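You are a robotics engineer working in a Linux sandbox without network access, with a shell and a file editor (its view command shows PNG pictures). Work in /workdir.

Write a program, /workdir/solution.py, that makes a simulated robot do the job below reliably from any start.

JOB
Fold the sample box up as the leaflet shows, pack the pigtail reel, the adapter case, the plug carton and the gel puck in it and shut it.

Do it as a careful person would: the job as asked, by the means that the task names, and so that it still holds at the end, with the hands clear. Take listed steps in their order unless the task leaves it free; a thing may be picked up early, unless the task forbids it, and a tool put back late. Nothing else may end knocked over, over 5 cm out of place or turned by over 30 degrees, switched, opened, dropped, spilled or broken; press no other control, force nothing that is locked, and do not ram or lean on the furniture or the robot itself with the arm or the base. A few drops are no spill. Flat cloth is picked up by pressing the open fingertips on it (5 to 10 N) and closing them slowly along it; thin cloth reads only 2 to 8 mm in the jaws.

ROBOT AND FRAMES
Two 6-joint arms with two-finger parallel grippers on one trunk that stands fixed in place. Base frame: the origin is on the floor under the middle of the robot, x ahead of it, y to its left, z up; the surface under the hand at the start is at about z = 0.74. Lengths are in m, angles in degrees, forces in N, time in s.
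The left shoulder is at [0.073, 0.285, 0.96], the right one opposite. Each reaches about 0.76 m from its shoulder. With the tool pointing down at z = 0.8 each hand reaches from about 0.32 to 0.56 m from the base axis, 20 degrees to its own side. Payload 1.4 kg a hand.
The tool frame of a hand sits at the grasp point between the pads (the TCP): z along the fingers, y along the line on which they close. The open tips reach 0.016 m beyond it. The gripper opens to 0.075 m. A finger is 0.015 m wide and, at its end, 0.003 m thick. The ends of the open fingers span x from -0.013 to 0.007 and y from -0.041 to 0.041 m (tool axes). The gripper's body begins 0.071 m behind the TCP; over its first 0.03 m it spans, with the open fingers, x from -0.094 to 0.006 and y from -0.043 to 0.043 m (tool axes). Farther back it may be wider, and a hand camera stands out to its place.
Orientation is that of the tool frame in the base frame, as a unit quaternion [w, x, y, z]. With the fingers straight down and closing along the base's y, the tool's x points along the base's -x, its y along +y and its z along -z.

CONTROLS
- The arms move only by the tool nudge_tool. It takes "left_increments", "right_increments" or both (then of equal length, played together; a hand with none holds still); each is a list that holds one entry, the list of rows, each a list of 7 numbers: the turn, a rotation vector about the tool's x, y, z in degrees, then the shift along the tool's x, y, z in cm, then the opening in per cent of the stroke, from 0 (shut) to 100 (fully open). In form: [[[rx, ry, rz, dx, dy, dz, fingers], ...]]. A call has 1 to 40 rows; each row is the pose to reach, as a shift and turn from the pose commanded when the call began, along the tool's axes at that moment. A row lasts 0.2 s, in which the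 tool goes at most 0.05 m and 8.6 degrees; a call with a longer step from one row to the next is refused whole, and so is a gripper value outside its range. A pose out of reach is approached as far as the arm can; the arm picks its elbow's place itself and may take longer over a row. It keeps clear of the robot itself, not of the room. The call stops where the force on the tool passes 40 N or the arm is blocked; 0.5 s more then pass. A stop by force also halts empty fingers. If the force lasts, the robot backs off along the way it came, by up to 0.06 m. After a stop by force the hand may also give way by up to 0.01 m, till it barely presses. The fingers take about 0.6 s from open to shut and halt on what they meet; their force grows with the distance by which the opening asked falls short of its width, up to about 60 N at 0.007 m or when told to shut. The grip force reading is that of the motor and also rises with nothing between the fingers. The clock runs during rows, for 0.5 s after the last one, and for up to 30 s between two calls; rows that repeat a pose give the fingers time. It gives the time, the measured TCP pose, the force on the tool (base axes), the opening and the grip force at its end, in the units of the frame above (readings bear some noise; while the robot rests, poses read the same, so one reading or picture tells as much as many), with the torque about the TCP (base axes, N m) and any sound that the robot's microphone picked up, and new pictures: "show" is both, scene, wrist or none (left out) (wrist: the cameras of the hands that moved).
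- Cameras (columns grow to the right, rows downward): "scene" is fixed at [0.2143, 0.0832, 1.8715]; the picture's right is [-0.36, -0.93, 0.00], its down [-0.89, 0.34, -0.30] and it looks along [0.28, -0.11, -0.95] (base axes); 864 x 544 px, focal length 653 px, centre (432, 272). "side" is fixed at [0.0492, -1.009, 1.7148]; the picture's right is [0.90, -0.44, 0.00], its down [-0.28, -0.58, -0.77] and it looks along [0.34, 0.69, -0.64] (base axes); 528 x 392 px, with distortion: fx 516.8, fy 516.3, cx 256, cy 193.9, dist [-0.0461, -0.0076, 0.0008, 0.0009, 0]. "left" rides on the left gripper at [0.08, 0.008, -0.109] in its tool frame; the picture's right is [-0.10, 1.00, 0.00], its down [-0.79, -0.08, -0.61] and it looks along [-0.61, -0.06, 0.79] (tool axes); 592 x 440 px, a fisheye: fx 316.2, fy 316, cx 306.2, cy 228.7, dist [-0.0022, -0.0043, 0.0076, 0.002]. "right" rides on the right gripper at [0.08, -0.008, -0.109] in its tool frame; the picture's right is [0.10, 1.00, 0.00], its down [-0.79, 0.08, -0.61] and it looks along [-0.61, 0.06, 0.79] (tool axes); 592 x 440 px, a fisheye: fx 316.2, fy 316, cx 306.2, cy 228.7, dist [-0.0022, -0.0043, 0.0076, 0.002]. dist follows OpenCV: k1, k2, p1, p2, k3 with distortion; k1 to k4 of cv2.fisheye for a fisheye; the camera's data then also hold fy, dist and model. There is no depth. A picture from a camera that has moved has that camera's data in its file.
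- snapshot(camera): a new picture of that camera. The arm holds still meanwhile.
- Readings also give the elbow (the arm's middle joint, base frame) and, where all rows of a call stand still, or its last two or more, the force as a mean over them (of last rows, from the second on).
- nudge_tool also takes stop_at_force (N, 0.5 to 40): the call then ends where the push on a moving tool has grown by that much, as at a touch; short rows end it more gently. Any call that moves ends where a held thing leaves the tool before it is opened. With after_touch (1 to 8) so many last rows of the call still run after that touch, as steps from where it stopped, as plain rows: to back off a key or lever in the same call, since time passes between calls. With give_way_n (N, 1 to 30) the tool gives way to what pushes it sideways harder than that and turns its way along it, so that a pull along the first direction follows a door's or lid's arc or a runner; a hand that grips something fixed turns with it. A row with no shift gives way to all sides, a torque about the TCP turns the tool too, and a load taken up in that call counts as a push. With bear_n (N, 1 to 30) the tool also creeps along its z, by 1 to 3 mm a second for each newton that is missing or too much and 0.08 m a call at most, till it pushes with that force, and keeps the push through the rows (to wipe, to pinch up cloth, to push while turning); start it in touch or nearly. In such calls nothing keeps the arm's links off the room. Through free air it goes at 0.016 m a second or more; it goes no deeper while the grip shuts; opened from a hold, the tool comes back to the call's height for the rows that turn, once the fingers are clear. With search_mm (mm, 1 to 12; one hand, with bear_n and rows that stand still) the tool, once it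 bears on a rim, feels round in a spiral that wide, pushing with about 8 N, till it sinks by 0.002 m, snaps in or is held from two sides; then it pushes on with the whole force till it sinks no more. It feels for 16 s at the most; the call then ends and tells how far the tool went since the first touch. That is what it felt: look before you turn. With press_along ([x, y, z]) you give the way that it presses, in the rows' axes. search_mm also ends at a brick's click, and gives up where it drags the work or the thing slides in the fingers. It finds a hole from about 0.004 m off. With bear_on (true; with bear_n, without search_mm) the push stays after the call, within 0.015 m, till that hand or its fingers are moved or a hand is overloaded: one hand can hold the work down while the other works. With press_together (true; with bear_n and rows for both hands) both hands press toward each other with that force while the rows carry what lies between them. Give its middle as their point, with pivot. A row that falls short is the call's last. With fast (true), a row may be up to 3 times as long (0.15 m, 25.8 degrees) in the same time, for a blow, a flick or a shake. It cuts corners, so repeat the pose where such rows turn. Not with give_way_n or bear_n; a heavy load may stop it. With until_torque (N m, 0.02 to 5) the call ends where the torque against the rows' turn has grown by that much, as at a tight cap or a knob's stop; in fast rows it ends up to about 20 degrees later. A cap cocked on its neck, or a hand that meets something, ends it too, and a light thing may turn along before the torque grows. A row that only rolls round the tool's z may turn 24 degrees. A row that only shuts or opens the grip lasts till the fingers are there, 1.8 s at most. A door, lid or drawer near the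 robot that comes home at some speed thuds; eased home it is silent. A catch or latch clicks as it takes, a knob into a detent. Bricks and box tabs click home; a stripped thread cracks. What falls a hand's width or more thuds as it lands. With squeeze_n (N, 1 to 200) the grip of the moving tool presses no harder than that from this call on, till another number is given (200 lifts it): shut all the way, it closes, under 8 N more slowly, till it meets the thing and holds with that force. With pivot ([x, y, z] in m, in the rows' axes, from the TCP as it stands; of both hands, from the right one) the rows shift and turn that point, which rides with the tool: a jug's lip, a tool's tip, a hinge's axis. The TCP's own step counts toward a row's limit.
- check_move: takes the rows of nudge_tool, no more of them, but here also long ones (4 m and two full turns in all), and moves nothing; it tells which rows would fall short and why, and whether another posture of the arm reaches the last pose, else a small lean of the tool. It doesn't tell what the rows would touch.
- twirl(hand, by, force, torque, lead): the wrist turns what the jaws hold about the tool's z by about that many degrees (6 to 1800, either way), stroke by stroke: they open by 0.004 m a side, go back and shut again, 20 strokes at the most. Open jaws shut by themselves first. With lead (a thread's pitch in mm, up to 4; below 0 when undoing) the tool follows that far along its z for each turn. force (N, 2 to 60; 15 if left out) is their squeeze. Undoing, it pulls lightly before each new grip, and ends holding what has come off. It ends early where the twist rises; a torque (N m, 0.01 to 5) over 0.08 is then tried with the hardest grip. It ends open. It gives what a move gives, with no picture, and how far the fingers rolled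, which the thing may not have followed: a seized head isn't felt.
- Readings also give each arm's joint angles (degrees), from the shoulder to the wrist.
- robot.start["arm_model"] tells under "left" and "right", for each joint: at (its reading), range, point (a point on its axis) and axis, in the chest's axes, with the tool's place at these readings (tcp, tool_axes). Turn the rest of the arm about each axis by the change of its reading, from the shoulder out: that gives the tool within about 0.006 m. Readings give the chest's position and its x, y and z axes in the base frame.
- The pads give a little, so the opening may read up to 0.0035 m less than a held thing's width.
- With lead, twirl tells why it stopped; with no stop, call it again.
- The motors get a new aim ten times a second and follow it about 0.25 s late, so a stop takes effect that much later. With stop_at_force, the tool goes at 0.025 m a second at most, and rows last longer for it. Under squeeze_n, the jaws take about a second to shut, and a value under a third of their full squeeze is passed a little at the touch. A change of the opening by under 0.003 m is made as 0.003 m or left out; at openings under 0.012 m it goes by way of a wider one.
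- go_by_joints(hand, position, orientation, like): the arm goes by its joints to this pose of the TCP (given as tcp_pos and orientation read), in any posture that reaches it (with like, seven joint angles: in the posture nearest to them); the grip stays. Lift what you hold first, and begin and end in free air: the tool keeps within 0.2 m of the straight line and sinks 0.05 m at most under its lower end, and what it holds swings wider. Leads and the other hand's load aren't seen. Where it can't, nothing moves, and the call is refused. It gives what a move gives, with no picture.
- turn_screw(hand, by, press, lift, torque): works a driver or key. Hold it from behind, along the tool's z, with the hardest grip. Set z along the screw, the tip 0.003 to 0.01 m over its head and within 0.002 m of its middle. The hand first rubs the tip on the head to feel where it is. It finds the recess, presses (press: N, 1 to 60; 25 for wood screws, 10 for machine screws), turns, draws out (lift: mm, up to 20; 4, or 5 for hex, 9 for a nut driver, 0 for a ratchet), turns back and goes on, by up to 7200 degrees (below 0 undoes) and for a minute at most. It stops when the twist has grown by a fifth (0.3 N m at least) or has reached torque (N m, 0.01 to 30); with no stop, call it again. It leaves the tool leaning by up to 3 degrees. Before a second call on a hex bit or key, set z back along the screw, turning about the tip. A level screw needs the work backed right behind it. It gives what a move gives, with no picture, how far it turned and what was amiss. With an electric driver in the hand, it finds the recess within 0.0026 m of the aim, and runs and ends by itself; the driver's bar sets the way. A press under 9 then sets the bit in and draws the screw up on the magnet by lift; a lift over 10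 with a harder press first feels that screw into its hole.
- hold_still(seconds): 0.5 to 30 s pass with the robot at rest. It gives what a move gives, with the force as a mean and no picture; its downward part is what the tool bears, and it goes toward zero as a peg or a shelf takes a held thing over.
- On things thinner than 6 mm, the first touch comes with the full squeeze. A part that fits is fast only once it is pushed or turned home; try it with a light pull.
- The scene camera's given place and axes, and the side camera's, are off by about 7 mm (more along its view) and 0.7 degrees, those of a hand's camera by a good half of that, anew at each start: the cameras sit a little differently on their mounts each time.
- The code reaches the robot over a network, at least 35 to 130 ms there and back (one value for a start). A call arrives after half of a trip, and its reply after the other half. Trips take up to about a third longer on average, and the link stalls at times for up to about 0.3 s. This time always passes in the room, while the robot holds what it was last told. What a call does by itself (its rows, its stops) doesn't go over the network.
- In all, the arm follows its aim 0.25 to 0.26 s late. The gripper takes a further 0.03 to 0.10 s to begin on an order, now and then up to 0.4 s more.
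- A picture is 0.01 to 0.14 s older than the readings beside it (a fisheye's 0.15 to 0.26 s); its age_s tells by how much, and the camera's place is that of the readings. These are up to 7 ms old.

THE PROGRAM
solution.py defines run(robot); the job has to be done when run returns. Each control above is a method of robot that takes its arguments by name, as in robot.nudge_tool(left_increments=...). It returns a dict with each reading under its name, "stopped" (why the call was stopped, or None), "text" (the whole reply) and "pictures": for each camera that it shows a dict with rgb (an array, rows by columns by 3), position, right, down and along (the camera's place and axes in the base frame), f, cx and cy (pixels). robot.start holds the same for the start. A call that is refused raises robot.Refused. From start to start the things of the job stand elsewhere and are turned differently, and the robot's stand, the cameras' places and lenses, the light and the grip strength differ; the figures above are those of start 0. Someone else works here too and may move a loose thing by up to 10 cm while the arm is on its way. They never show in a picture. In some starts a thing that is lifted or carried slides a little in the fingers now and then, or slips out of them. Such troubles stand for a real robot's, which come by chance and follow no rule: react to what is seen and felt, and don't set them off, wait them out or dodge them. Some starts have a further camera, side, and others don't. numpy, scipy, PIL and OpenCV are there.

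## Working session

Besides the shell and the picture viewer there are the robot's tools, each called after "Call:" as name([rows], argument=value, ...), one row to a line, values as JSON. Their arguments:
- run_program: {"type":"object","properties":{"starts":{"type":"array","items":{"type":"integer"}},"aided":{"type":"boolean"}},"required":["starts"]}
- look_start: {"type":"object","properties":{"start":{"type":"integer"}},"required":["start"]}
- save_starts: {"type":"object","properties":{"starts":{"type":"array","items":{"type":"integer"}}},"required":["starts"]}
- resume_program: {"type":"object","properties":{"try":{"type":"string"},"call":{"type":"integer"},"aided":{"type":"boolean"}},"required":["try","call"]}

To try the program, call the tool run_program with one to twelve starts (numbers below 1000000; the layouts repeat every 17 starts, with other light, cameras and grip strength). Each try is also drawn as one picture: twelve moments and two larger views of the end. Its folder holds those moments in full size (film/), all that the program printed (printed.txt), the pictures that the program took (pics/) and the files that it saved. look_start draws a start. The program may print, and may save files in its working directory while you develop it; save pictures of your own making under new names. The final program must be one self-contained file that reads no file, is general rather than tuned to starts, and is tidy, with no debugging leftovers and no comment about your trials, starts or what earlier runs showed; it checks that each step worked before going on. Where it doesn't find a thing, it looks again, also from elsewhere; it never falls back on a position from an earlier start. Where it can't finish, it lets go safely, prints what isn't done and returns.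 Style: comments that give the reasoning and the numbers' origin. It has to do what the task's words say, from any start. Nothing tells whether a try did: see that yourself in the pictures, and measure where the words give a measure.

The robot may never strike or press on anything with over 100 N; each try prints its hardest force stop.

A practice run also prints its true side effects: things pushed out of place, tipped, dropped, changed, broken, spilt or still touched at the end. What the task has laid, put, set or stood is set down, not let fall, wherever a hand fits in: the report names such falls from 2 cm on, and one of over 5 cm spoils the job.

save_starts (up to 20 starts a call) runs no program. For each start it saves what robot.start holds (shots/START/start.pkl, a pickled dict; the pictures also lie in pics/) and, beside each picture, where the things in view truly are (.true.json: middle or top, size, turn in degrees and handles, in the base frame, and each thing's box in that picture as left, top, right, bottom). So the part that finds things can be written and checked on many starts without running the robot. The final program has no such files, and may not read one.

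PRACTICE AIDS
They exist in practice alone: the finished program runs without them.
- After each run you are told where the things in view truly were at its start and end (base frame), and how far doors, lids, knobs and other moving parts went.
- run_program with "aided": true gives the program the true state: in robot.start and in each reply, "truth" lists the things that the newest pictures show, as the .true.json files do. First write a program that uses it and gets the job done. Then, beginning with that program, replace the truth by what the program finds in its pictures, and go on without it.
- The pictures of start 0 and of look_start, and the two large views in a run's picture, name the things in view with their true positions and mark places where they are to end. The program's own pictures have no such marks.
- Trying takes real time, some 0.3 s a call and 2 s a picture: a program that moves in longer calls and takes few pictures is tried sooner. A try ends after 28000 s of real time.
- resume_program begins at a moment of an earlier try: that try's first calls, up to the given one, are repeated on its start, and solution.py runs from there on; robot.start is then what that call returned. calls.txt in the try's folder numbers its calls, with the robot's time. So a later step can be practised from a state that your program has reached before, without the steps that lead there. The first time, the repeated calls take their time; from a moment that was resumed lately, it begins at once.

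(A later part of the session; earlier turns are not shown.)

Call:
run_program(starts=[1024,1026,1090,1089,1041,1043,1068,1095,1062,1030,1071,1070])

```text
start 1024: the program ran to its end; ended at 1272 s after 815 calls; force stops 0; side effects: none; picture: runs/119_start1024/film.png
truly, at the start (base frame, m): sample box middle [0.464, -0.121, 0.741], turned 71.0 degrees; pigtail reel middle [0.425, 0.242, 0.75], turned -17.0 degrees; sample box inside top [0.462, -0.12, 0.743], turned 71.0 degrees; adapter case middle [0.39, -0.46, 0.75], turned 81.0 degrees; plug carton middle [0.351, 0.105, 0.749], turned -21.0 degrees; gel puck middle [0.233, -0.296, 0.749], turned -26.0 degrees; sample box right lid wing middle [0.311, 0.041, 0.741], turned to 0.0 degrees (shut 90.0, open 0.0); sample box left back ear middle [0.334, -0.197, 0.741], turned to 0.0 degrees (shut 90.0, open 0.0); sample box lid flap middle [0.196, -0.03, 0.741], turned to 0.0 degrees (shut 90.0, open 0.0); sample box lid middle [0.281, -0.059, 0.741], turned to 0.0 degrees (shut 90.0, open 0.0); sample box left lid wing middle [0.244, -0.156, 0.741], turned to 0.0 degrees (shut 90.0, open 0.0); sample box left side middle [0.427, -0.229, 0.741], turned to 0.0 degrees (shut 90.0, open 0.0); sample box right back ear middle [0.407, 0.019, 0.741], turned to 0.0 degrees (shut 90.0, open 0.0); sample box back wall middle [0.37, -0.089, 0.741], turned to -0.0 degrees (shut 90.0, open 0.0); sample box left front ear middle [0.523, -0.261, 0.741], turned to -0.0 degrees (shut 90.0, open 0.0); sample box right side middle [0.5, -0.012, 0.741], turned to 0.0 degrees (shut 90.0, open 0.0)
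truly, at the end (base frame, m): sample box middle [0.422, 0.051, 0.741], turned -176.0 degrees; pigtail reel middle [0.378, 0.075, 0.753], turned -83.0 degrees; sample box inside top [0.422, 0.049, 0.743], turned -176.0 degrees; adapter case middle [0.452, 0.073, 0.753], turned -172.0 degrees; plug carton middle [0.389, 0.011, 0.752], turned -176.0 degrees; gel puck middle [0.462, 0.02, 0.752], turned -19.0 degrees; sample box right front ear middle [0.354, 0.12, 0.764], turned to 89.6 degrees (shut 90.0, open 0.0); sample box wall top middle [0.417, 0.124, 0.787], turned to 88.1 degrees (shut 90.0, open 0.0); sample box front wall middle [0.417, 0.127, 0.764], turned to 89.3 degrees (shut 90.0, open 0.0); sample box inner wall middle [0.417, 0.12, 0.765], turned to 91.0 degrees (shut 90.0, open 0.0); sample box lid flap middle [0.417, 0.116, 0.763], turned to 85.7 degrees (shut 90.0, open 0.0); sample box left front ear middle [0.48, 0.128, 0.764], turned to 89.6 degrees (shut 90.0, open 0.0); sample box right side middle [0.33, 0.044, 0.764], turned to 89.5 degrees (shut 90.0, open 0.0); sample box right lid wing middle [0.335, 0.04, 0.766], turned to 87.6 degrees (shut 90.0, open 0.0); sample box lid middle [0.422, 0.044, 0.784], turned to 94.1 degrees (shut 90.0, open 0.0); sample box right back ear middle [0.361, -0.027, 0.764], turned to 90.3 degrees (shut 90.0, open 0.0)
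truly, parts that move: sample box right lid wing turns from 90 (shut) to 0 (open) degrees: 0 at the start, -0.1 to 149.8 on the way, 87.6 at the end; sample box left back ear turns from 90 (shut) to 0 (open) degrees: 0 at the start, -26.5 to 140.7 on the way, 90.3 at the end; sample box lid flap turns from 90 (shut) to 0 (open) degrees: 0 at the start, 0 to 130.3 on the way, 85.7 at the end; sample box lid turns from 90 (shut) to 0 (open) degrees: 0 at the start, -1.2 to 94.1 on the way, 94.1 at the end; sample box left lid wing turns from 90 (shut) to 0 (open) degrees: 0 at the start, 0 to 149.9 on the way, 87.6 at the end; sample box left side turns from 90 (shut) to 0 (open) degrees: 0 at the start, 0 to 144.9 on the way, 89.5 at the end; sample box right back ear turns from 90 (shut) to 0 (open) degrees: 0 at the start, -10.4 to 141.7 on the way, 90.3 at the end; sample box back wall turns from 90 (shut) to 0 (open) degrees: -0 at the start, -4.5 to 90.6 on the way, 88.2 at the end
While folding the ears in: an arm fell short of its pose.
While packing: the plug carton is no longer where it was.
The box is folded, packed and shut.

start 1026: the program ran to its end; ended at 1138 s after 704 calls; force stops 0; side effects: none; picture: runs/119_start1026/film.png
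truly, at the start (base frame, m): sample box middle [0.4, 0.058, 0.741], turned -121.0 degrees; pigtail reel middle [0.659, 0.159, 0.75], turned -14.0 degrees; sample box inside top [0.401, 0.057, 0.743], turned -121.0 degrees; adapter case middle [0.545, -0.333, 0.75], turned -127.0 degrees; plug carton middle [0.336, 0.41, 0.749], turned 129.0 degrees; gel puck middle [0.447, -0.267, 0.749], turned 93.0 degrees; sample box left front ear middle [0.372, 0.208, 0.741], turned to -0.0 degrees (shut 90.0, open 0.0); sample box wall top middle [0.293, 0.122, 0.741], turned to -0.0 degrees (shut 90.0, open 0.0); sample box front wall middle [0.315, 0.109, 0.741], turned to -0.0 degrees (shut 90.0, open 0.0); sample box inner wall middle [0.271, 0.136, 0.741], turned to -0.0 degrees (shut 90.0, open 0.0); sample box left side middle [0.459, 0.155, 0.741], turned to 0.0 degrees (shut 90.0, open 0.0); sample box right front ear middle [0.253, 0.013, 0.741], turned to -0.0 degrees (shut 90.0, open 0.0); sample box left back ear middle [0.543, 0.104, 0.741], turned to 0.0 degrees (shut 90.0, open 0.0); sample box right side middle [0.34, -0.04, 0.741], turned to 0.0 degrees (shut 90.0, open 0.0); sample box back wall middle [0.485, 0.006, 0.741], turned to -0.0 degrees (shut 90.0, open 0.0); sample box right back ear middle [0.425, -0.091, 0.741], turned to 0.0 degrees (shut 90.0, open 0.0)
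truly, at the end (base frame, m): sample box middle [0.434, 0.048, 0.741], turned -176.0 degrees; pigtail reel middle [0.39, 0.069, 0.753], turned -59.0 degrees; sample box inside top [0.434, 0.046, 0.743], turned -176.0 degrees; plug carton middle [0.404, 0.009, 0.752], turned -177.0 degrees; sample box right front ear middle [0.366, 0.116, 0.764], turned to 89.6 degrees (shut 90.0, open 0.0); sample box wall top middle [0.429, 0.121, 0.787], turned to 88.1 degrees (shut 90.0, open 0.0); sample box front wall middle [0.429, 0.124, 0.764], turned to 89.3 degrees (shut 90.0, open 0.0); sample box inner wall middle [0.429, 0.117, 0.765], turned to 91.0 degrees (shut 90.0, open 0.0); sample box lid flap middle [0.43, 0.113, 0.762], turned to 84.8 degrees (shut 90.0, open 0.0); sample box left front ear middle [0.492, 0.125, 0.764], turned to 89.6 degrees (shut 90.0, open 0.0); sample box right side middle [0.343, 0.041, 0.764], turned to 89.6 degrees (shut 90.0, open 0.0); sample box right lid wing middle [0.347, 0.037, 0.766], turned to 87.6 degrees (shut 90.0, open 0.0); sample box lid middle [0.435, 0.041, 0.784], turned to 94.8 degrees (shut 90.0, open 0.0); sample box back wall middle [0.44, -0.03, 0.764], turned to 87.5 degrees (shut 90.0, open 0.0); sample box left side middle [0.526, 0.054, 0.764], turned to 89.6 degrees (shut 90.0, open 0.0); sample box left lid wing middle [0.522, 0.049, 0.766], turned to 87.6 degrees (shut 90.0, open 0.0)
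truly, parts that move: sample box left front ear turns from 90 (shut) to 0 (open) degrees: -0 at the start, -18.2 to 141.4 on the way, 89.6 at the end; sample box wall top turns from 90 (shut) to 0 (open) degrees: -0 at the start, -0.3 to 98.6 on the way, 88.1 at the end; sample box front wall turns from 90 (shut) to 0 (open) degrees: -0 at the start, -0 to 92.5 on the way, 89.3 at the end; sample box inner wall turns from 90 (shut) to 0 (open) degrees: -0 at the start, -0.4 to 109.4 on the way, 91 at the end; sample box left side turns from 90 (shut) to 0 (open) degrees: 0 at the start, 0 to 142.7 on the way, 89.6 at the end; sample box right front ear turns from 90 (shut) to 0 (open) degrees: -0 at the start, -13.2 to 141.1 on the way, 89.6 at the end; sample box left back ear turns from 90 (shut) to 0 (open) degrees: 0 at the start, -20 to 141.2 on the way, 89.4 at the end; sample box right side turns from 90 (shut) to 0 (open) degrees: 0 at the start, 0 to 140.8 on the way, 89.6 at the end
The box is folded, packed and shut.

start 1090: the program ran to its end; ended at 1074 s after 694 calls; force stops 0; side effects: none; picture: runs/119_start1090/film.png
truly, at the start (base frame, m): sample box middle [0.425, -0.085, 0.741], turned -99.0 degrees; pigtail reel middle [0.402, 0.245, 0.75], turned -93.0 degrees; sample box inside top [0.427, -0.086, 0.743], turned -99.0 degrees; adapter case middle [0.569, -0.292, 0.75], turned 21.0 degrees; plug carton middle [0.317, 0.146, 0.749], turned -150.0 degrees; gel puck middle [0.415, -0.313, 0.749], turned 147.0 degrees; sample box right side middle [0.407, -0.198, 0.741], turned to 0.0 degrees (shut 90.0, open 0.0); sample box right front ear middle [0.306, -0.181, 0.741], turned to -0.0 degrees (shut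 90.0, open 0.0); sample box left front ear middle [0.344, 0.044, 0.741], turned to -0.0 degrees (shut 90.0, open 0.0); sample box right back ear middle [0.504, -0.214, 0.741], turned to 0.0 degrees (shut 90.0, open 0.0); sample box inner wall middle [0.277, -0.061, 0.741], turned to 0.0 degrees (shut 90.0, open 0.0); sample box wall top middle [0.302, -0.065, 0.741], turned to -0.0 degrees (shut 90.0, open 0.0); sample box front wall middle [0.327, -0.069, 0.741], turned to -0.0 degrees (shut 90.0, open 0.0); sample box left side middle [0.444, 0.027, 0.741], turned to 0.0 degrees (shut 90.0, open 0.0); sample box back wall middle [0.523, -0.102, 0.741], turned to -0.0 degrees (shut 90.0, open 0.0); sample box right lid wing middle [0.602, -0.22, 0.741], turned to 0.0 degrees (shut 90.0, open 0.0)
truly, at the end (base frame, m): sample box middle [0.432, 0.035, 0.741], turned 180.0 degrees; pigtail reel middle [0.389, 0.061, 0.753], turned -28.0 degrees; sample box inside top [0.432, 0.034, 0.743], turned 180.0 degrees; adapter case middle [0.465, 0.055, 0.753], turned 3.0 degrees; plug carton middle [0.401, 0.002, 0.752], turned 0.0 degrees; gel puck middle [0.47, 0.002, 0.752], turned -3.0 degrees; sample box wall top middle [0.432, 0.109, 0.787], turned to 87.7 degrees (shut 90.0, open 0.0); sample box front wall middle [0.432, 0.112, 0.764], turned to 89.4 degrees (shut 90.0, open 0.0); sample box inner wall middle [0.432, 0.105, 0.765], turned to 91.4 degrees (shut 90.0, open 0.0); sample box lid flap middle [0.432, 0.1, 0.762], turned to 84.6 degrees (shut 90.0, open 0.0); sample box left front ear middle [0.495, 0.108, 0.764], turned to 89.6 degrees (shut 90.0, open 0.0); sample box right side middle [0.34, 0.036, 0.764], turned to 89.6 degrees (shut 90.0, open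 0.0); sample box right lid wing middle [0.344, 0.031, 0.766], turned to 87.6 degrees (shut 90.0, open 0.0); sample box lid middle [0.432, 0.028, 0.783], turned to 95.1 degrees (shut 90.0, open 0.0); sample box right back ear middle [0.365, -0.038, 0.764], turned to 89.6 degrees (shut 90.0, open 0.0); sample box back wall middle [0.431, -0.042, 0.764], turned to 87.5 degrees (shut 90.0, open 0.0)
truly, parts that move: sample box right side turns from 90 (shut) to 0 (open) degrees: 0 at the start, 0 to 142.6 on the way, 89.6 at the end; sample box right front ear turns from 90 (shut) to 0 (open) degrees: -0 at the start, -18.1 to 140.6 on the way, 89.6 at the end; sample box left front ear turns from 90 (shut) to 0 (open) degrees: -0 at the start, -21.2 to 141.7 on the way, 89.6 at the end; sample box right back ear turns from 90 (shut) to 0 (open) degrees: 0 at the start, -20.7 to 141.5 on the way, 89.6 at the end; sample box inner wall turns from 90 (shut) to 0 (open) degrees: 0 at the start, -0.3 to 104.5 on the way, 91.4 at the end; sample box wall top turns from 90 (shut) to 0 (open) degrees: -0 at the start, -0 to 98.5 on the way, 87.7 at the end; sample box front wall turns from 90 (shut) to 0 (open) degrees: -0 at the start, -0 to 91.9 on the way, 89.4 at the end; sample box left side turns from 90 (shut) to 0 (open) degrees: 0 at the start, 0 to 143.8 on the way, 89.6 at the end
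The box is folded, packed and shut.

start 1089: the program ran to its end; ended at 1096 s after 698 calls; force stops 0; side effects: none; picture: runs/119_start1089/film.png
truly, at the start (base frame, m): sample box middle [0.436, -0.007, 0.741], turned -73.0 degrees; pigtail reel middle [0.51, 0.22, 0.75], turned 156.0 degrees; sample box inside top [0.438, -0.007, 0.743], turned -73.0 degrees; adapter case middle [0.564, -0.189, 0.75], turned -126.0 degrees; plug carton middle [0.364, 0.269, 0.749], turned -146.0 degrees; gel puck middle [0.501, -0.315, 0.749], turned -162.0 degrees; sample box left front ear middle [0.306, 0.073, 0.741], turned to -0.0 degrees (shut 90.0, open 0.0); sample box left side middle [0.404, 0.102, 0.741], turned to 0.0 degrees (shut 90.0, open 0.0); sample box right front ear middle [0.372, -0.146, 0.741], turned to -0.0 degrees (shut 90.0, open 0.0); sample box inner wall middle [0.292, -0.051, 0.741], turned to 0.0 degrees (shut 90.0, open 0.0); sample box wall top middle [0.317, -0.043, 0.741], turned to -0.0 degrees (shut 90.0, open 0.0); sample box front wall middle [0.341, -0.036, 0.741], turned to -0.0 degrees (shut 90.0, open 0.0); sample box left back ear middle [0.498, 0.13, 0.741], turned to 0.0 degrees (shut 90.0, open 0.0); sample box right side middle [0.469, -0.117, 0.741], turned to 0.0 degrees (shut 90.0, open 0.0); sample box back wall middle [0.531, 0.021, 0.741], turned to -0.0 degrees (shut 90.0, open 0.0); sample box left lid wing middle [0.594, 0.149, 0.741], turned to 0.0 degrees (shut 90.0, open 0.0)
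truly, at the end (base frame, m): sample box middle [0.424, 0.051, 0.741], turned -175.0 degrees; pigtail reel middle [0.38, 0.077, 0.753], turned 123.0 degrees; sample box inside top [0.424, 0.05, 0.743], turned -175.0 degrees; adapter case middle [0.451, 0.08, 0.753], turned -174.0 degrees; plug carton middle [0.391, 0.015, 0.752], turned 5.0 degrees; sample box wall top middle [0.417, 0.125, 0.787], turned to 88.9 degrees (shut 90.0, open 0.0); sample box right front ear middle [0.355, 0.119, 0.764], turned to 89.6 degrees (shut 90.0, open 0.0); sample box front wall middle [0.417, 0.128, 0.764], turned to 89.3 degrees (shut 90.0, open 0.0); sample box inner wall middle [0.418, 0.121, 0.765], turned to 90.2 degrees (shut 90.0, open 0.0); sample box lid flap middle [0.418, 0.116, 0.762], turned to 84.3 degrees (shut 90.0, open 0.0); sample box left front ear middle [0.48, 0.13, 0.764], turned to 89.6 degrees (shut 90.0, open 0.0); sample box right side middle [0.333, 0.044, 0.764], turned to 89.7 degrees (shut 90.0, open 0.0); sample box right lid wing middle [0.337, 0.039, 0.766], turned to 87.6 degrees (shut 90.0, open 0.0); sample box lid middle [0.424, 0.044, 0.783], turned to 95.3 degrees (shut 90.0, open 0.0); sample box right back ear middle [0.364, -0.027, 0.764], turned to 89.4 degrees (shut 90.0, open 0.0); sample box back wall middle [0.431, -0.026, 0.764], turned to 87.4 degrees (shut 90.0, open 0.0)
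truly, parts that move: sample box left front ear turns from 90 (shut) to 0 (open) degrees: -0 at the start, -16 to 141.4 on the way, 89.6 at the end; sample box left side turns from 90 (shut) to 0 (open) degrees: 0 at the start, 0 to 141.9 on the way, 89.7 at the end; sample box right front ear turns from 90 (shut) to 0 (open) degrees: -0 at the start, -18.4 to 141.2 on the way, 89.6 at the end; sample box inner wall turns from 90 (shut) to 0 (open) degrees: 0 at the start, -0.2 to 108.7 on the way, 90.2 at the end; sample box wall top turns from 90 (shut) to 0 (open) degrees: -0 at the start, -1.2 to 98.7 on the way, 88.9 at the end; sample box front wall turns from 90 (shut) to 0 (open) degrees: -0 at the start, -0 to 92.1 on the way, 89.3 at the end; sample box left back ear turns from 90 (shut) to 0 (open) degrees: 0 at the start, -17.6 to 141.1 on the way, 89.4 at the end; sample box right side turns from 90 (shut) to 0 (open) degrees: 0 at the start, 0 to 142.7 on the way, 89.7 at the end
The box is folded, packed and shut.

start 1041: the program ran to its end; ended at 1201 s after 743 calls; force stops 0; side effects: none; picture: runs/119_start1041/film.png
truly, at the start (base frame, m): sample box middle [0.464, -0.121, 0.741], turned 71.0 degrees; pigtail reel middle [0.425, 0.242, 0.75], turned -17.0 degrees; sample box inside top [0.462, -0.12, 0.743], turned 71.0 degrees; adapter case middle [0.39, -0.46, 0.75], turned 81.0 degrees; plug carton middle [0.351, 0.105, 0.749], turned -21.0 degrees; gel puck middle [0.233, -0.296, 0.749], turned -26.0 degrees; sample box right lid wing middle [0.311, 0.041, 0.741], turned to 0.0 degrees (shut 90.0, open 0.0); sample box lid middle [0.281, -0.059, 0.741], turned to 0.0 degrees (shut 90.0, open 0.0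); sample box lid flap middle [0.196, -0.03, 0.741], turned to 0.0 degrees (shut 90.0, open 0.0); sample box right back ear middle [0.407, 0.019, 0.741], turned to 0.0 degrees (shut 90.0, open 0.0); sample box back wall middle [0.37, -0.089, 0.741], turned to -0.0 degrees (shut 90.0, open 0.0); sample box left back ear middle [0.334, -0.197, 0.741], turned to 0.0 degrees (shut 90.0, open 0.0); sample box left lid wing middle [0.244, -0.156, 0.741], turned to 0.0 degrees (shut 90.0, open 0.0); sample box left side middle [0.427, -0.229, 0.741], turned to 0.0 degrees (shut 90.0, open 0.0); sample box right side middle [0.5, -0.012, 0.741], turned to 0.0 degrees (shut 90.0, open 0.0); sample box left front ear middle [0.523, -0.261, 0.741], turned to -0.0 degrees (shut 90.0, open 0.0)
truly, at the end (base frame, m): sample box middle [0.421, 0.051, 0.741], turned -176.0 degrees; pigtail reel middle [0.378, 0.079, 0.753], turned -95.0 degrees; sample box inside top [0.421, 0.049, 0.743], turned -176.0 degrees; adapter case middle [0.447, 0.076, 0.753], turned -175.0 degrees; plug carton middle [0.389, 0.019, 0.752], turned -177.0 degrees; gel puck middle [0.462, 0.021, 0.752], turned 122.0 degrees; sample box right front ear middle [0.353, 0.12, 0.764], turned to 89.6 degrees (shut 90.0, open 0.0); sample box wall top middle [0.416, 0.124, 0.787], turned to 89.4 degrees (shut 90.0, open 0.0); sample box front wall middle [0.415, 0.128, 0.764], turned to 89.4 degrees (shut 90.0, open 0.0); sample box inner wall middle [0.416, 0.121, 0.764], turned to 89.7 degrees (shut 90.0, open 0.0); sample box lid flap middle [0.416, 0.116, 0.762], turned to 84.6 degrees (shut 90.0, open 0.0); sample box left front ear middle [0.479, 0.129, 0.764], turned to 89.6 degrees (shut 90.0, open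 0.0); sample box right side middle [0.329, 0.045, 0.764], turned to 89.6 degrees (shut 90.0, open 0.0); sample box right lid wing middle [0.333, 0.04, 0.766], turned to 87.6 degrees (shut 90.0, open 0.0); sample box right back ear middle [0.359, -0.027, 0.764], turned to 89.4 degrees (shut 90.0, open 0.0); sample box lid middle [0.421, 0.044, 0.783], turned to 95.0 degrees (shut 90.0, open 0.0)
truly, parts that move: sample box right lid wing turns from 90 (shut) to 0 (open) degrees: 0 at the start, 0 to 150 on the way, 87.6 at the end; sample box lid turns from 90 (shut) to 0 (open) degrees: 0 at the start, -1.8 to 95 on the way, 95 at the end; sample box lid flap turns from 90 (shut) to 0 (open) degrees: 0 at the start, 0 to 120.6 on the way, 84.6 at the end; sample box right back ear turns from 90 (shut) to 0 (open) degrees: 0 at the start, -17.1 to 141.7 on the way, 89.4 at the end; sample box back wall turns from 90 (shut) to 0 (open) degrees: -0 at the start, -4.3 to 90.6 on the way, 87.3 at the end; sample box left back ear turns from 90 (shut) to 0 (open) degrees: 0 at the start, -20 to 141.2 on the way, 89.4 at the end; sample box left lid wing turns from 90 (shut) to 0 (open) degrees: 0 at the start, -0.7 to 149.2 on the way, 87.6 at the end; sample box left side turns from 90 (shut) to 0 (open) degrees: 0 at the start, 0 to 142.3 on the way, 89.6 at the end
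The box is folded, packed and shut.

start 1043: the program ran to its end; ended at 1108 s after 682 calls; force stops 0; side effects: none; picture: runs/119_start1043/film.png
truly, at the start (base frame, m): sample box middle [0.4, 0.058, 0.741], turned -121.0 degrees; pigtail reel middle [0.659, 0.159, 0.75], turned -14.0 degrees; sample box inside top [0.401, 0.057, 0.743], turned -121.0 degrees; adapter case middle [0.545, -0.333, 0.75], turned -127.0 degrees; plug carton middle [0.336, 0.41, 0.749], turned 129.0 degrees; gel puck middle [0.447, -0.267, 0.749], turned 93.0 degrees; sample box right side middle [0.34, -0.04, 0.741], turned to 0.0 degrees (shut 90.0, open 0.0); sample box right back ear middle [0.425, -0.091, 0.741], turned to 0.0 degrees (shut 90.0, open 0.0); sample box wall top middle [0.293, 0.122, 0.741], turned to -0.0 degrees (shut 90.0, open 0.0); sample box inner wall middle [0.271, 0.136, 0.741], turned to -0.0 degrees (shut 90.0, open 0.0); sample box front wall middle [0.315, 0.109, 0.741], turned to -0.0 degrees (shut 90.0, open 0.0); sample box right front ear middle [0.253, 0.013, 0.741], turned to -0.0 degrees (shut 90.0, open 0.0); sample box left front ear middle [0.372, 0.208, 0.741], turned to -0.0 degrees (shut 90.0, open 0.0); sample box left side middle [0.459, 0.155, 0.741], turned to 0.0 degrees (shut 90.0, open 0.0); sample box right lid wing middle [0.513, -0.133, 0.741], turned to 0.0 degrees (shut 90.0, open 0.0); sample box back wall middle [0.485, 0.006, 0.741], turned to -0.0 degrees (shut 90.0, open 0.0)
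truly, at the end (base frame, m): sample box middle [0.427, 0.047, 0.741], turned -177.0 degrees; pigtail reel middle [0.383, 0.073, 0.753], turned -84.0 degrees; sample box inside top [0.427, 0.045, 0.743], turned -177.0 degrees; adapter case middle [0.458, 0.073, 0.753], turned -177.0 degrees; plug carton middle [0.396, 0.011, 0.752], turned -177.0 degrees; gel puck middle [0.465, 0.017, 0.752], turned 130.0 degrees; sample box wall top middle [0.423, 0.12, 0.787], turned to 89.7 degrees (shut 90.0, open 0.0); sample box right front ear middle [0.36, 0.117, 0.764], turned to 89.6 degrees (shut 90.0, open 0.0); sample box front wall middle [0.423, 0.124, 0.764], turned to 89.3 degrees (shut 90.0, open 0.0); sample box inner wall middle [0.423, 0.117, 0.764], turned to 89.4 degrees (shut 90.0, open 0.0); sample box lid flap middle [0.423, 0.112, 0.762], turned to 84.4 degrees (shut 90.0, open 0.0); sample box left front ear middle [0.486, 0.123, 0.764], turned to 89.6 degrees (shut 90.0, open 0.0); sample box right side middle [0.335, 0.042, 0.764], turned to 89.7 degrees (shut 90.0, open 0.0); sample box right lid wing middle [0.339, 0.038, 0.766], turned to 87.6 degrees (shut 90.0, open 0.0); sample box lid middle [0.427, 0.04, 0.783], turned to 95.2 degrees (shut 90.0, open 0.0); sample box right back ear middle [0.364, -0.03, 0.764], turned to 89.4 degrees (shut 90.0, open 0.0)
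truly, parts that move: sample box right side turns from 90 (shut) to 0 (open) degrees: 0 at the start, 0 to 143.2 on the way, 89.7 at the end; sample box right back ear turns from 90 (shut) to 0 (open) degrees: 0 at the start, -22.2 to 141.7 on the way, 89.4 at the end; sample box wall top turns from 90 (shut) to 0 (open) degrees: -0 at the start, -0.5 to 99 on the way, 89.7 at the end; sample box inner wall turns from 90 (shut) to 0 (open) degrees: -0 at the start, -0.3 to 109.3 on the way, 89.4 at the end; sample box front wall turns from 90 (shut) to 0 (open) degrees: -0 at the start, -0 to 91.9 on the way, 89.3 at the end; sample box right front ear turns from 90 (shut) to 0 (open) degrees: -0 at the start, -19.6 to 141.2 on the way, 89.6 at the end; sample box left front ear turns from 90 (shut) to 0 (open) degrees: -0 at the start, -18.8 to 140.7 on the way, 89.6 at the end; sample box left side turns from 90 (shut) to 0 (open) degrees: 0 at the start, 0 to 142.9 on the way, 89.7 at the end
The box is folded, packed and shut.

start 1068: the program ran to its end; ended at 1222 s after 711 calls; force stops 0; side effects: none; picture: runs/119_start1068/film.png
truly, at the start (base frame, m): sample box middle [0.5, 0.054, 0.741], turned 88.0 degrees; pigtail reel middle [0.454, 0.324, 0.75], turned 90.0 degrees; sample box inside top [0.498, 0.054, 0.743], turned 88.0 degrees; adapter case middle [0.388, -0.256, 0.75], turned 51.0 degrees; plug carton middle [0.338, 0.27, 0.749], turned -139.0 degrees; gel puck middle [0.49, -0.141, 0.749], turned -25.0 degrees; sample box left lid wing middle [0.3, -0.043, 0.741], turned to 0.0 degrees (shut 90.0, open 0.0); sample box right lid wing middle [0.308, 0.165, 0.741], turned to 0.0 degrees (shut 90.0, open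 0.0); sample box right back ear middle [0.406, 0.171, 0.741], turned to 0.0 degrees (shut 90.0, open 0.0); sample box left back ear middle [0.397, -0.057, 0.741], turned to 0.0 degrees (shut 90.0, open 0.0); sample box lid flap middle [0.217, 0.064, 0.741], turned to 0.0 degrees (shut 90.0, open 0.0); sample box lid middle [0.307, 0.061, 0.741], turned to 0.0 degrees (shut 90.0, open 0.0); sample box back wall middle [0.401, 0.057, 0.741], turned to -0.0 degrees (shut 90.0, open 0.0); sample box right side middle [0.504, 0.168, 0.741], turned to 0.0 degrees (shut 90.0, open 0.0); sample box left side middle [0.496, -0.06, 0.741], turned to 0.0 degrees (shut 90.0, open 0.0); sample box right front ear middle [0.606, 0.164, 0.741], turned to -0.0 degrees (shut 90.0, open 0.0)
truly, at the end (base frame, m): sample box middle [0.437, 0.037, 0.741], turned -179.0 degrees; pigtail reel middle [0.395, 0.062, 0.753], turned 152.0 degrees; sample box inside top [0.437, 0.036, 0.743], turned -179.0 degrees; adapter case middle [0.469, 0.059, 0.753], turned 4.0 degrees; plug carton middle [0.409, 0.004, 0.752], turned 2.0 degrees; sample box right front ear middle [0.372, 0.109, 0.764], turned to 89.6 degrees (shut 90.0, open 0.0); sample box wall top middle [0.435, 0.111, 0.786], turned to 91.0 degrees (shut 90.0, open 0.0); sample box front wall middle [0.435, 0.114, 0.764], turned to 89.4 degrees (shut 90.0, open 0.0); sample box inner wall middle [0.435, 0.107, 0.764], turned to 88.1 degrees (shut 90.0, open 0.0); sample box lid flap middle [0.436, 0.102, 0.762], turned to 84.4 degrees (shut 90.0, open 0.0); sample box left front ear middle [0.498, 0.112, 0.764], turned to 89.6 degrees (shut 90.0, open 0.0); sample box right side middle [0.346, 0.035, 0.764], turned to 89.6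 degrees (shut 90.0, open 0.0); sample box right lid wing middle [0.35, 0.03, 0.766], turned to 87.6 degrees (shut 90.0, open 0.0); sample box lid middle [0.437, 0.03, 0.783], turned to 95.1 degrees (shut 90.0, open 0.0); sample box right back ear middle [0.373, -0.038, 0.764], turned to 89.4 degrees (shut 90.0, open 0.0); sample box back wall middle [0.439, -0.04, 0.764], turned to 87.3 degrees (shut 90.0, open 0.0)
truly, parts that move: sample box left lid wing turns from 90 (shut) to 0 (open) degrees: 0 at the start, -0.1 to 150.1 on the way, 87.6 at the end; sample box right lid wing turns from 90 (shut) to 0 (open) degrees: 0 at the start, 0 to 150.3 on the way, 87.6 at the end; sample box right back ear turns from 90 (shut) to 0 (open) degrees: 0 at the start, -16.5 to 141.4 on the way, 89.4 at the end; sample box left back ear turns from 90 (shut) to 0 (open) degrees: 0 at the start, -22.9 to 141.7 on the way, 89.4 at the end; sample box lid flap turns from 90 (shut) to 0 (open) degrees: 0 at the start, -0.4 to 113.2 on the way, 84.4 at the end; sample box lid turns from 90 (shut) to 0 (open) degrees: 0 at the start, -2.5 to 95.1 on the way, 95.1 at the end; sample box back wall turns from 90 (shut) to 0 (open) degrees: -0 at the start, -4.7 to 90.6 on the way, 87.3 at the end; sample box right side turns from 90 (shut) to 0 (open) degrees: 0 at the start, 0 to 141.6 on the way, 89.6 at the end
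The box is folded, packed and shut.

start 1095: the program ran to its end; ended at 1145 s after 700 calls; force stops 0; side effects: none; picture: runs/119_start1095/film.png
truly, at the start (base frame, m): sample box middle [0.366, -0.05, 0.741], turned -63.0 degrees; pigtail reel middle [0.508, 0.291, 0.75], turned -121.0 degrees; sample box inside top [0.368, -0.049, 0.743], turned -63.0 degrees; adapter case middle [0.547, -0.228, 0.75], turned 85.0 degrees; plug carton middle [0.42, 0.207, 0.749], turned 70.0 degrees; gel puck middle [0.293, -0.284, 0.749], turned 16.0 degrees; sample box left side middle [0.314, 0.052, 0.741], turned to 0.0 degrees (shut 90.0, open 0.0); sample box left back ear middle [0.402, 0.096, 0.741], turned to 0.0 degrees (shut 90.0, open 0.0); sample box left front ear middle [0.224, 0.005, 0.741], turned to 0.0 degrees (shut 90.0, open 0.0); sample box front wall middle [0.278, -0.095, 0.741], turned to 0.0 degrees (shut 90.0, open 0.0); sample box wall top middle [0.255, -0.107, 0.741], turned to 0.0 degrees (shut 90.0, open 0.0); sample box right front ear middle [0.327, -0.198, 0.741], turned to 0.0 degrees (shut 90.0, open 0.0); sample box inner wall middle [0.232, -0.118, 0.741], turned to 0.0 degrees (shut 90.0, open 0.0); sample box back wall middle [0.455, -0.005, 0.741], turned to 0.0 degrees (shut 90.0, open 0.0); sample box left lid wing middle [0.494, 0.132, 0.741], turned to 0.0 degrees (shut 90.0, open 0.0); sample box right side middle [0.418, -0.152, 0.741], turned to -0.0 degrees (shut 90.0, open 0.0)
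truly, at the end (base frame, m): sample box middle [0.428, 0.042, 0.741], turned -179.0 degrees; pigtail reel middle [0.387, 0.072, 0.753], turned 138.0 degrees; sample box inside top [0.428, 0.041, 0.743], turned -179.0 degrees; adapter case middle [0.458, 0.065, 0.753], turned 3.0 degrees; plug carton middle [0.396, 0.012, 0.752], turned -180.0 degrees; gel puck middle [0.465, 0.01, 0.752], turned 46.0 degrees; sample box right front ear middle [0.364, 0.114, 0.764], turned to 89.6 degrees (shut 90.0, open 0.0); sample box wall top middle [0.427, 0.116, 0.787], turned to 87.7 degrees (shut 90.0, open 0.0); sample box front wall middle [0.427, 0.119, 0.764], turned to 89.3 degrees (shut 90.0, open 0.0); sample box inner wall middle [0.427, 0.112, 0.765], turned to 91.3 degrees (shut 90.0, open 0.0); sample box lid flap middle [0.427, 0.108, 0.762], turned to 84.7 degrees (shut 90.0, open 0.0); sample box left front ear middle [0.49, 0.117, 0.764], turned to 89.6 degrees (shut 90.0, open 0.0); sample box right side middle [0.337, 0.041, 0.764], turned to 89.6 degrees (shut 90.0, open 0.0); sample box right lid wing middle [0.341, 0.036, 0.766], turned to 87.6 degrees (shut 90.0, open 0.0); sample box lid middle [0.428, 0.036, 0.783], turned to 95.0 degrees (shut 90.0, open 0.0); sample box right back ear middle [0.364, -0.032, 0.764], turned to 89.8 degrees (shut 90.0, open 0.0)
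truly, parts that move: sample box left side turns from 90 (shut) to 0 (open) degrees: 0 at the start, 0 to 144.6 on the way, 89.6 at the end; sample box left back ear turns from 90 (shut) to 0 (open) degrees: 0 at the start, -25.8 to 141.3 on the way, 89.4 at the end; sample box left front ear turns from 90 (shut) to 0 (open) degrees: 0 at the start, -23.4 to 140.7 on the way, 89.6 at the end; sample box front wall turns from 90 (shut) to 0 (open) degrees: 0 at the start, 0 to 91.9 on the way, 89.3 at the end; sample box wall top turns from 90 (shut) to 0 (open) degrees: 0 at the start, 0 to 98.4 on the way, 87.7 at the end; sample box right front ear turns from 90 (shut) to 0 (open) degrees: 0 at the start, -16.9 to 140 on the way, 89.6 at the end; sample box inner wall turns from 90 (shut) to 0 (open) degrees: 0 at the start, -0.5 to 109 on the way, 91.3 at the end; sample box back wall turns from 90 (shut) to 0 (open) degrees: 0 at the start, -5.9 to 90.6 on the way, 87.3 at the end
While packing: stopped in row 10 (right hand): the held thing left the tool; the commanded pose is now the measured one.
The box is folded, packed and shut.

start 1062: the program ran to its end; ended at 1026 s after 639 calls; force stops 0; side effects: none; picture: runs/119_start1062/film.png
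truly, at the start (base frame, m): sample box middle [0.405, -0.031, 0.741], turned -89.0 degrees; pigtail reel middle [0.48, 0.312, 0.75], turned 4.0 degrees; sample box inside top [0.406, -0.031, 0.743], turned -89.0 degrees; adapter case middle [0.579, -0.227, 0.75], turned -121.0 degrees; plug carton middle [0.269, 0.209, 0.749], turned -17.0 degrees; gel puck middle [0.45, -0.275, 0.749], turned 174.0 degrees; sample box left front ear middle [0.302, 0.082, 0.741], turned to -0.0 degrees (shut 90.0, open 0.0); sample box left side middle [0.403, 0.083, 0.741], turned to 0.0 degrees (shut 90.0, open 0.0); sample box front wall middle [0.305, -0.032, 0.741], turned to -0.0 degrees (shut 90.0, open 0.0); sample box wall top middle [0.279, -0.032, 0.741], turned to -0.0 degrees (shut 90.0, open 0.0); sample box inner wall middle [0.254, -0.032, 0.741], turned to 0.0 degrees (shut 90.0, open 0.0); sample box left back ear middle [0.502, 0.084, 0.741], turned to 0.0 degrees (shut 90.0, open 0.0); sample box back wall middle [0.504, -0.03, 0.741], turned to -0.0 degrees (shut 90.0, open 0.0); sample box right front ear middle [0.304, -0.146, 0.741], turned to -0.0 degrees (shut 90.0, open 0.0); sample box right side middle [0.406, -0.145, 0.741], turned to 0.0 degrees (shut 90.0, open 0.0); sample box left lid wing middle [0.6, 0.076, 0.741], turned to 0.0 degrees (shut 90.0, open 0.0)
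truly, at the end (base frame, m): sample box middle [0.44, 0.044, 0.741], turned -175.0 degrees; pigtail reel middle [0.397, 0.067, 0.753], turned 47.0 degrees; sample box inside top [0.44, 0.043, 0.743], turned -175.0 degrees; adapter case middle [0.471, 0.069, 0.753], turned -172.0 degrees; plug carton middle [0.408, 0.008, 0.752], turned -175.0 degrees; gel puck middle [0.481, 0.016, 0.752], turned 33.0 degrees; sample box wall top middle [0.433, 0.118, 0.787], turned to 85.6 degrees (shut 90.0, open 0.0); sample box right front ear middle [0.37, 0.112, 0.764], turned to 89.6 degrees (shut 90.0, open 0.0); sample box front wall middle [0.433, 0.121, 0.764], turned to 89.4 degrees (shut 90.0, open 0.0); sample box inner wall middle [0.434, 0.114, 0.765], turned to 93.5 degrees (shut 90.0, open 0.0); sample box lid flap middle [0.434, 0.109, 0.763], turned to 84.7 degrees (shut 90.0, open 0.0); sample box left front ear middle [0.496, 0.123, 0.764], turned to 89.6 degrees (shut 90.0, open 0.0); sample box right back ear middle [0.38, -0.035, 0.764], turned to 89.4 degrees (shut 90.0, open 0.0); sample box right side middle [0.348, 0.036, 0.764], turned to 89.6 degrees (shut 90.0, open 0.0); sample box right lid wing middle [0.353, 0.032, 0.766], turned to 87.6 degrees (shut 90.0, open 0.0); sample box lid middle [0.44, 0.037, 0.784], turned to 94.9 degrees (shut 90.0, open 0.0)
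truly, parts that move: sample box left front ear turns from 90 (shut) to 0 (open) degrees: -0 at the start, -22.8 to 141.2 on the way, 89.6 at the end; sample box left side turns from 90 (shut) to 0 (open) degrees: 0 at the start, 0 to 144.3 on the way, 89.6 at the end; sample box front wall turns from 90 (shut) to 0 (open) degrees: -0 at the start, -0 to 92 on the way, 89.4 at the end; sample box wall top turns from 90 (shut) to 0 (open) degrees: -0 at the start, -1.9 to 99 on the way, 85.6 at the end; sample box inner wall turns from 90 (shut) to 0 (open) degrees: 0 at the start, -0.4 to 111.5 on the way, 93.5 at the end; sample box left back ear turns from 90 (shut) to 0 (open) degrees: 0 at the start, -25 to 141.6 on the way, 89.4 at the end; sample box back wall turns from 90 (shut) to 0 (open) degrees: -0 at the start, -4.1 to 90.6 on the way, 87.2 at the end; sample box right front ear turns from 90 (shut) to 0 (open) degrees: -0 at the start, -12.4 to 140.9 on the way, 89.6 at the end
The box is folded, packed and shut.

start 1030: the program ran to its end; ended at 1198 s after 732 calls; force stops 0; side effects: none; picture: runs/119_start1030/film.png
truly, at the start (base frame, m): sample box middle [0.474, -0.088, 0.741], turned -123.0 degrees; pigtail reel middle [0.55, 0.108, 0.75], turned -48.0 degrees; sample box inside top [0.475, -0.089, 0.743], turned -123.0 degrees; adapter case middle [0.482, -0.345, 0.75], turned -73.0 degrees; plug carton middle [0.45, 0.196, 0.749], turned 141.0 degrees; gel puck middle [0.401, -0.351, 0.749], turned -19.0 degrees; sample box inner wall middle [0.348, -0.005, 0.741], turned to 0.0 degrees (shut 90.0, open 0.0); sample box wall top middle [0.37, -0.019, 0.741], turned to -0.0 degrees (shut 90.0, open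 0.0); sample box front wall middle [0.391, -0.033, 0.741], turned to -0.0 degrees (shut 90.0, open 0.0); sample box right front ear middle [0.326, -0.127, 0.741], turned to -0.0 degrees (shut 90.0, open 0.0); sample box right side middle [0.411, -0.183, 0.741], turned to 0.0 degrees (shut 90.0, open 0.0); sample box left front ear middle [0.452, 0.063, 0.741], turned to -0.0 degrees (shut 90.0, open 0.0); sample box right back ear middle [0.494, -0.237, 0.741], turned to 0.0 degrees (shut 90.0, open 0.0); sample box left side middle [0.537, 0.007, 0.741], turned to 0.0 degrees (shut 90.0, open 0.0); sample box back wall middle [0.557, -0.143, 0.741], turned to -0.0 degrees (shut 90.0, open 0.0); sample box right lid wing middle [0.58, -0.283, 0.741], turned to 0.0 degrees (shut 90.0, open 0.0)
truly, at the end (base frame, m): sample box middle [0.438, 0.035, 0.741], turned -176.0 degrees; pigtail reel middle [0.394, 0.065, 0.753], turned 107.0 degrees; sample box inside top [0.438, 0.033, 0.743], turned -176.0 degrees; adapter case middle [0.466, 0.064, 0.753], turned 4.0 degrees; plug carton middle [0.409, 0.001, 0.752], turned 4.0 degrees; gel puck middle [0.477, 0.01, 0.752], turned 39.0 degrees; sample box wall top middle [0.433, 0.109, 0.786], turned to 90.9 degrees (shut 90.0, open 0.0); sample box right front ear middle [0.37, 0.104, 0.764], turned to 89.6 degrees (shut 90.0, open 0.0); sample box front wall middle [0.433, 0.112, 0.764], turned to 89.4 degrees (shut 90.0, open 0.0); sample box inner wall middle [0.433, 0.105, 0.764], turned to 89.1 degrees (shut 90.0, open 0.0); sample box lid flap middle [0.434, 0.101, 0.762], turned to 83.2 degrees (shut 90.0, open 0.0); sample box left front ear middle [0.496, 0.113, 0.764], turned to 89.6 degrees (shut 90.0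, open 0.0); sample box right back ear middle [0.377, -0.043, 0.764], turned to 89.4 degrees (shut 90.0, open 0.0); sample box right side middle [0.347, 0.029, 0.764], turned to 89.7 degrees (shut 90.0, open 0.0); sample box right lid wing middle [0.351, 0.024, 0.766], turned to 87.6 degrees (shut 90.0, open 0.0); sample box lid middle [0.439, 0.028, 0.783], turned to 95.3 degrees (shut 90.0, open 0.0)
truly, parts that move: sample box inner wall turns from 90 (shut) to 0 (open) degrees: 0 at the start, -0.1 to 104.5 on the way, 89.1 at the end; sample box wall top turns from 90 (shut) to 0 (open) degrees: -0 at the start, -0.4 to 98.9 on the way, 90.9 at the end; sample box front wall turns from 90 (shut) to 0 (open) degrees: -0 at the start, -0 to 91.9 on the way, 89.4 at the end; sample box right front ear turns from 90 (shut) to 0 (open) degrees: -0 at the start, -14.8 to 140.5 on the way, 89.6 at the end; sample box right side turns from 90 (shut) to 0 (open) degrees: 0 at the start, 0 to 141.5 on the way, 89.7 at the end; sample box left front ear turns from 90 (shut) to 0 (open) degrees: -0 at the start, -18 to 141.8 on the way, 89.6 at the end; sample box right back ear turns from 90 (shut) to 0 (open) degrees: 0 at the start, -16.6 to 141.5 on the way, 89.4 at the end; sample box left side turns from 90 (shut) to 0 (open) degrees: 0 at the start, 0 to 142.6 on the way, 89.7 at the end
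While clearing the table: stopped in row 23 (right hand): the held thing left the tool; the commanded pose is now the measured one.
While clearing the table: stopped in row 8 (left hand): the held thing left the tool; the commanded pose is now the measured one.
While packing: stopped in row 30 (right hand): the held thing left the tool; the commanded pose is now the measured one.
The box is folded, packed and shut.

start 1071: the program ran to its end; ended at 1416 s after 884 calls; force stops 1, the hardest at 40 N; side effects: none; picture: runs/119_start1071/film.png
truly, at the start (base frame, m): sample box middle [0.453, -0.206, 0.741], turned 54.0 degrees; pigtail reel middle [0.546, 0.096, 0.75], turned 29.0 degrees; sample box inside top [0.451, -0.205, 0.743], turned 54.0 degrees; adapter case middle [0.531, -0.444, 0.75], turned -168.0 degrees; plug carton middle [0.378, 0.171, 0.749], turned 158.0 degrees; gel puck middle [0.674, -0.26, 0.749], turned -117.0 degrees; sample box lid flap middle [0.225, -0.039, 0.741], turned to 0.0 degrees (shut 90.0, open 0.0); sample box right lid wing middle [0.356, -0.006, 0.741], turned to 0.0 degrees (shut 90.0, open 0.0); sample box lid middle [0.297, -0.092, 0.741], turned to -0.0 degrees (shut 90.0, open 0.0); sample box left back ear middle [0.306, -0.239, 0.741], turned to 0.0 degrees (shut 90.0, open 0.0); sample box right back ear middle [0.441, -0.056, 0.741], turned to 0.0 degrees (shut 90.0, open 0.0); sample box left side middle [0.385, -0.298, 0.741], turned to 0.0 degrees (shut 90.0, open 0.0); sample box left lid wing middle [0.233, -0.174, 0.741], turned to 0.0 degrees (shut 90.0, open 0.0); sample box back wall middle [0.373, -0.147, 0.741], turned to -0.0 degrees (shut 90.0, open 0.0); sample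 box left front ear middle [0.467, -0.358, 0.741], turned to -0.0 degrees (shut 90.0, open 0.0); sample box right side middle [0.52, -0.114, 0.741], turned to 0.0 degrees (shut 90.0, open 0.0)
truly, at the end (base frame, m): sample box middle [0.438, 0.045, 0.741], turned -175.0 degrees; pigtail reel middle [0.392, 0.073, 0.753], turned -42.0 degrees; sample box inside top [0.438, 0.043, 0.743], turned -175.0 degrees; adapter case middle [0.47, 0.07, 0.753], turned -173.0 degrees; plug carton middle [0.411, 0.013, 0.752], turned 4.0 degrees; gel puck middle [0.477, 0.016, 0.752], turned -26.0 degrees; sample box right front ear middle [0.369, 0.113, 0.764], turned to 89.6 degrees (shut 90.0, open 0.0); sample box wall top middle [0.432, 0.118, 0.787], turned to 84.9 degrees (shut 90.0, open 0.0); sample box front wall middle [0.432, 0.122, 0.764], turned to 89.4 degrees (shut 90.0, open 0.0); sample box inner wall middle [0.432, 0.114, 0.765], turned to 94.1 degrees (shut 90.0, open 0.0); sample box lid flap middle [0.433, 0.11, 0.762], turned to 84.3 degrees (shut 90.0, open 0.0); sample box left front ear middle [0.495, 0.123, 0.764], turned to 89.6 degrees (shut 90.0, open 0.0); sample box right side middle [0.347, 0.038, 0.764], turned to 89.7 degrees (shut 90.0, open 0.0); sample box right back ear middle [0.378, -0.034, 0.764], turned to 89.4 degrees (shut 90.0, open 0.0); sample box right lid wing middle [0.351, 0.033, 0.766], turned to 87.6 degrees (shut 90.0, open 0.0); sample box lid middle [0.438, 0.038, 0.783], turned to 95.3 degrees (shut 90.0, open 0.0)
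truly, parts that move: sample box lid flap turns from 90 (shut) to 0 (open) degrees: 0 at the start, -0.5 to 112.7 on the way, 84.3 at the end; sample box right lid wing turns from 90 (shut) to 0 (open) degrees: 0 at the start, 0 to 148.1 on the way, 87.6 at the end; sample box lid turns from 90 (shut) to 0 (open) degrees: -0 at the start, -1.1 to 95.3 on the way, 95.3 at the end; sample box left back ear turns from 90 (shut) to 0 (open) degrees: 0 at the start, -22.6 to 140.7 on the way, 89.5 at the end; sample box right back ear turns from 90 (shut) to 0 (open) degrees: 0 at the start, -17.1 to 141.5 on the way, 89.4 at the end; sample box left side turns from 90 (shut) to 0 (open) degrees: 0 at the start, 0 to 143.8 on the way, 89.7 at the end; sample box left lid wing turns from 90 (shut) to 0 (open) degrees: 0 at the start, -0.2 to 150.8 on the way, 87.6 at the end; sample box back wall turns from 90 (shut) to 0 (open) degrees: -0 at the start, -2.2 to 90.6 on the way, 87.3 at the end
While folding the ears in: stopped in row 3 (right hand): the force on the tool passed its limit at 40 N (the readings are from after the stop); the commanded pose is now the measured one.
While folding the front wall up: the left hand hasn't got the card.
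While packing: stopped in row 13 (left hand): the held thing left the tool; the commanded pose is now the measured one.
The box is folded, packed and shut.

start 1070: the program ran to its end; ended at 1071 s after 677 calls; force stops 0; side effects: none; picture: runs/119_start1070/film.png
truly, at the start (base frame, m): sample box middle [0.437, 0.063, 0.741], turned -79.0 degrees; pigtail reel middle [0.584, 0.304, 0.75], turned -98.0 degrees; sample box inside top [0.438, 0.063, 0.743], turned -79.0 degrees; adapter case middle [0.445, -0.138, 0.75], turned 108.0 degrees; plug carton middle [0.314, 0.245, 0.749], turned 143.0 degrees; gel puck middle [0.682, -0.114, 0.749], turned 14.0 degrees; sample box left front ear middle [0.315, 0.155, 0.741], turned to -0.0 degrees (shut 90.0, open 0.0); sample box left side middle [0.414, 0.175, 0.741], turned to 0.0 degrees (shut 90.0, open 0.0); sample box front wall middle [0.339, 0.043, 0.741], turned to -0.0 degrees (shut 90.0, open 0.0); sample box wall top middle [0.314, 0.038, 0.741], turned to -0.0 degrees (shut 90.0, open 0.0); sample box left back ear middle [0.511, 0.194, 0.741], turned to 0.0 degrees (shut 90.0, open 0.0); sample box inner wall middle [0.289, 0.033, 0.741], turned to 0.0 degrees (shut 90.0, open 0.0); sample box back wall middle [0.534, 0.082, 0.741], turned to -0.0 degrees (shut 90.0, open 0.0); sample box left lid wing middle [0.609, 0.203, 0.741], turned to 0.0 degrees (shut 90.0, open 0.0); sample box right front ear middle [0.359, -0.069, 0.741], turned to -0.0 degrees (shut 90.0, open 0.0); sample box right side middle [0.459, -0.049, 0.741], turned to 0.0 degrees (shut 90.0, open 0.0)
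truly, at the end (base frame, m): sample box middle [0.439, 0.05, 0.741], turned -176.0 degrees; pigtail reel middle [0.396, 0.079, 0.753], turned 161.0 degrees; sample box inside top [0.439, 0.048, 0.743], turned -176.0 degrees; adapter case middle [0.471, 0.073, 0.753], turned 7.0 degrees; plug carton middle [0.409, 0.014, 0.752], turned 3.0 degrees; gel puck middle [0.479, 0.02, 0.752], turned 115.0 degrees; sample box right front ear middle [0.372, 0.12, 0.764], turned to 89.6 degrees (shut 90.0, open 0.0); sample box wall top middle [0.435, 0.124, 0.787], turned to 85.8 degrees (shut 90.0, open 0.0); sample box front wall middle [0.434, 0.127, 0.764], turned to 89.4 degrees (shut 90.0, open 0.0); sample box inner wall middle [0.435, 0.12, 0.765], turned to 93.3 degrees (shut 90.0, open 0.0); sample box lid flap middle [0.435, 0.116, 0.762], turned to 85.7 degrees (shut 90.0, open 0.0); sample box left front ear middle [0.498, 0.127, 0.764], turned to 89.6 degrees (shut 90.0, open 0.0); sample box right side middle [0.348, 0.044, 0.764], turned to 89.6 degrees (shut 90.0, open 0.0); sample box right lid wing middle [0.352, 0.041, 0.766], turned to 87.6 degrees (shut 90.0, open 0.0); sample box lid middle [0.439, 0.044, 0.783], turned to 94.2 degrees (shut 90.0, open 0.0); sample box right back ear middle [0.377, -0.027, 0.764], turned to 91.0 degrees (shut 90.0, open 0.0)
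truly, parts that move: sample box left front ear turns from 90 (shut) to 0 (open) degrees: -0 at the start, -27.7 to 141.5 on the way, 89.6 at the end; sample box left side turns from 90 (shut) to 0 (open) degrees: 0 at the start, 0 to 146.1 on the way, 89.6 at the end; sample box front wall turns from 90 (shut) to 0 (open) degrees: -0 at the start, -0 to 91.7 on the way, 89.4 at the end; sample box wall top turns from 90 (shut) to 0 (open) degrees: -0 at the start, -0 to 98.7 on the way, 85.8 at the end; sample box left back ear turns from 90 (shut) to 0 (open) degrees: 0 at the start, -29.7 to 141.2 on the way, 89.5 at the end; sample box inner wall turns from 90 (shut) to 0 (open) degrees: 0 at the start, 0 to 109 on the way, 93.3 at the end; sample box back wall turns from 90 (shut) to 0 (open) degrees: -0 at the start, -5.7 to 90.6 on the way, 87.2 at the end; sample box left lid wing turns from 90 (shut) to 0 (open) degrees: 0 at the start, -0.2 to 148.3 on the way, 87.6 at the end
The box is folded, packed and shut.
```

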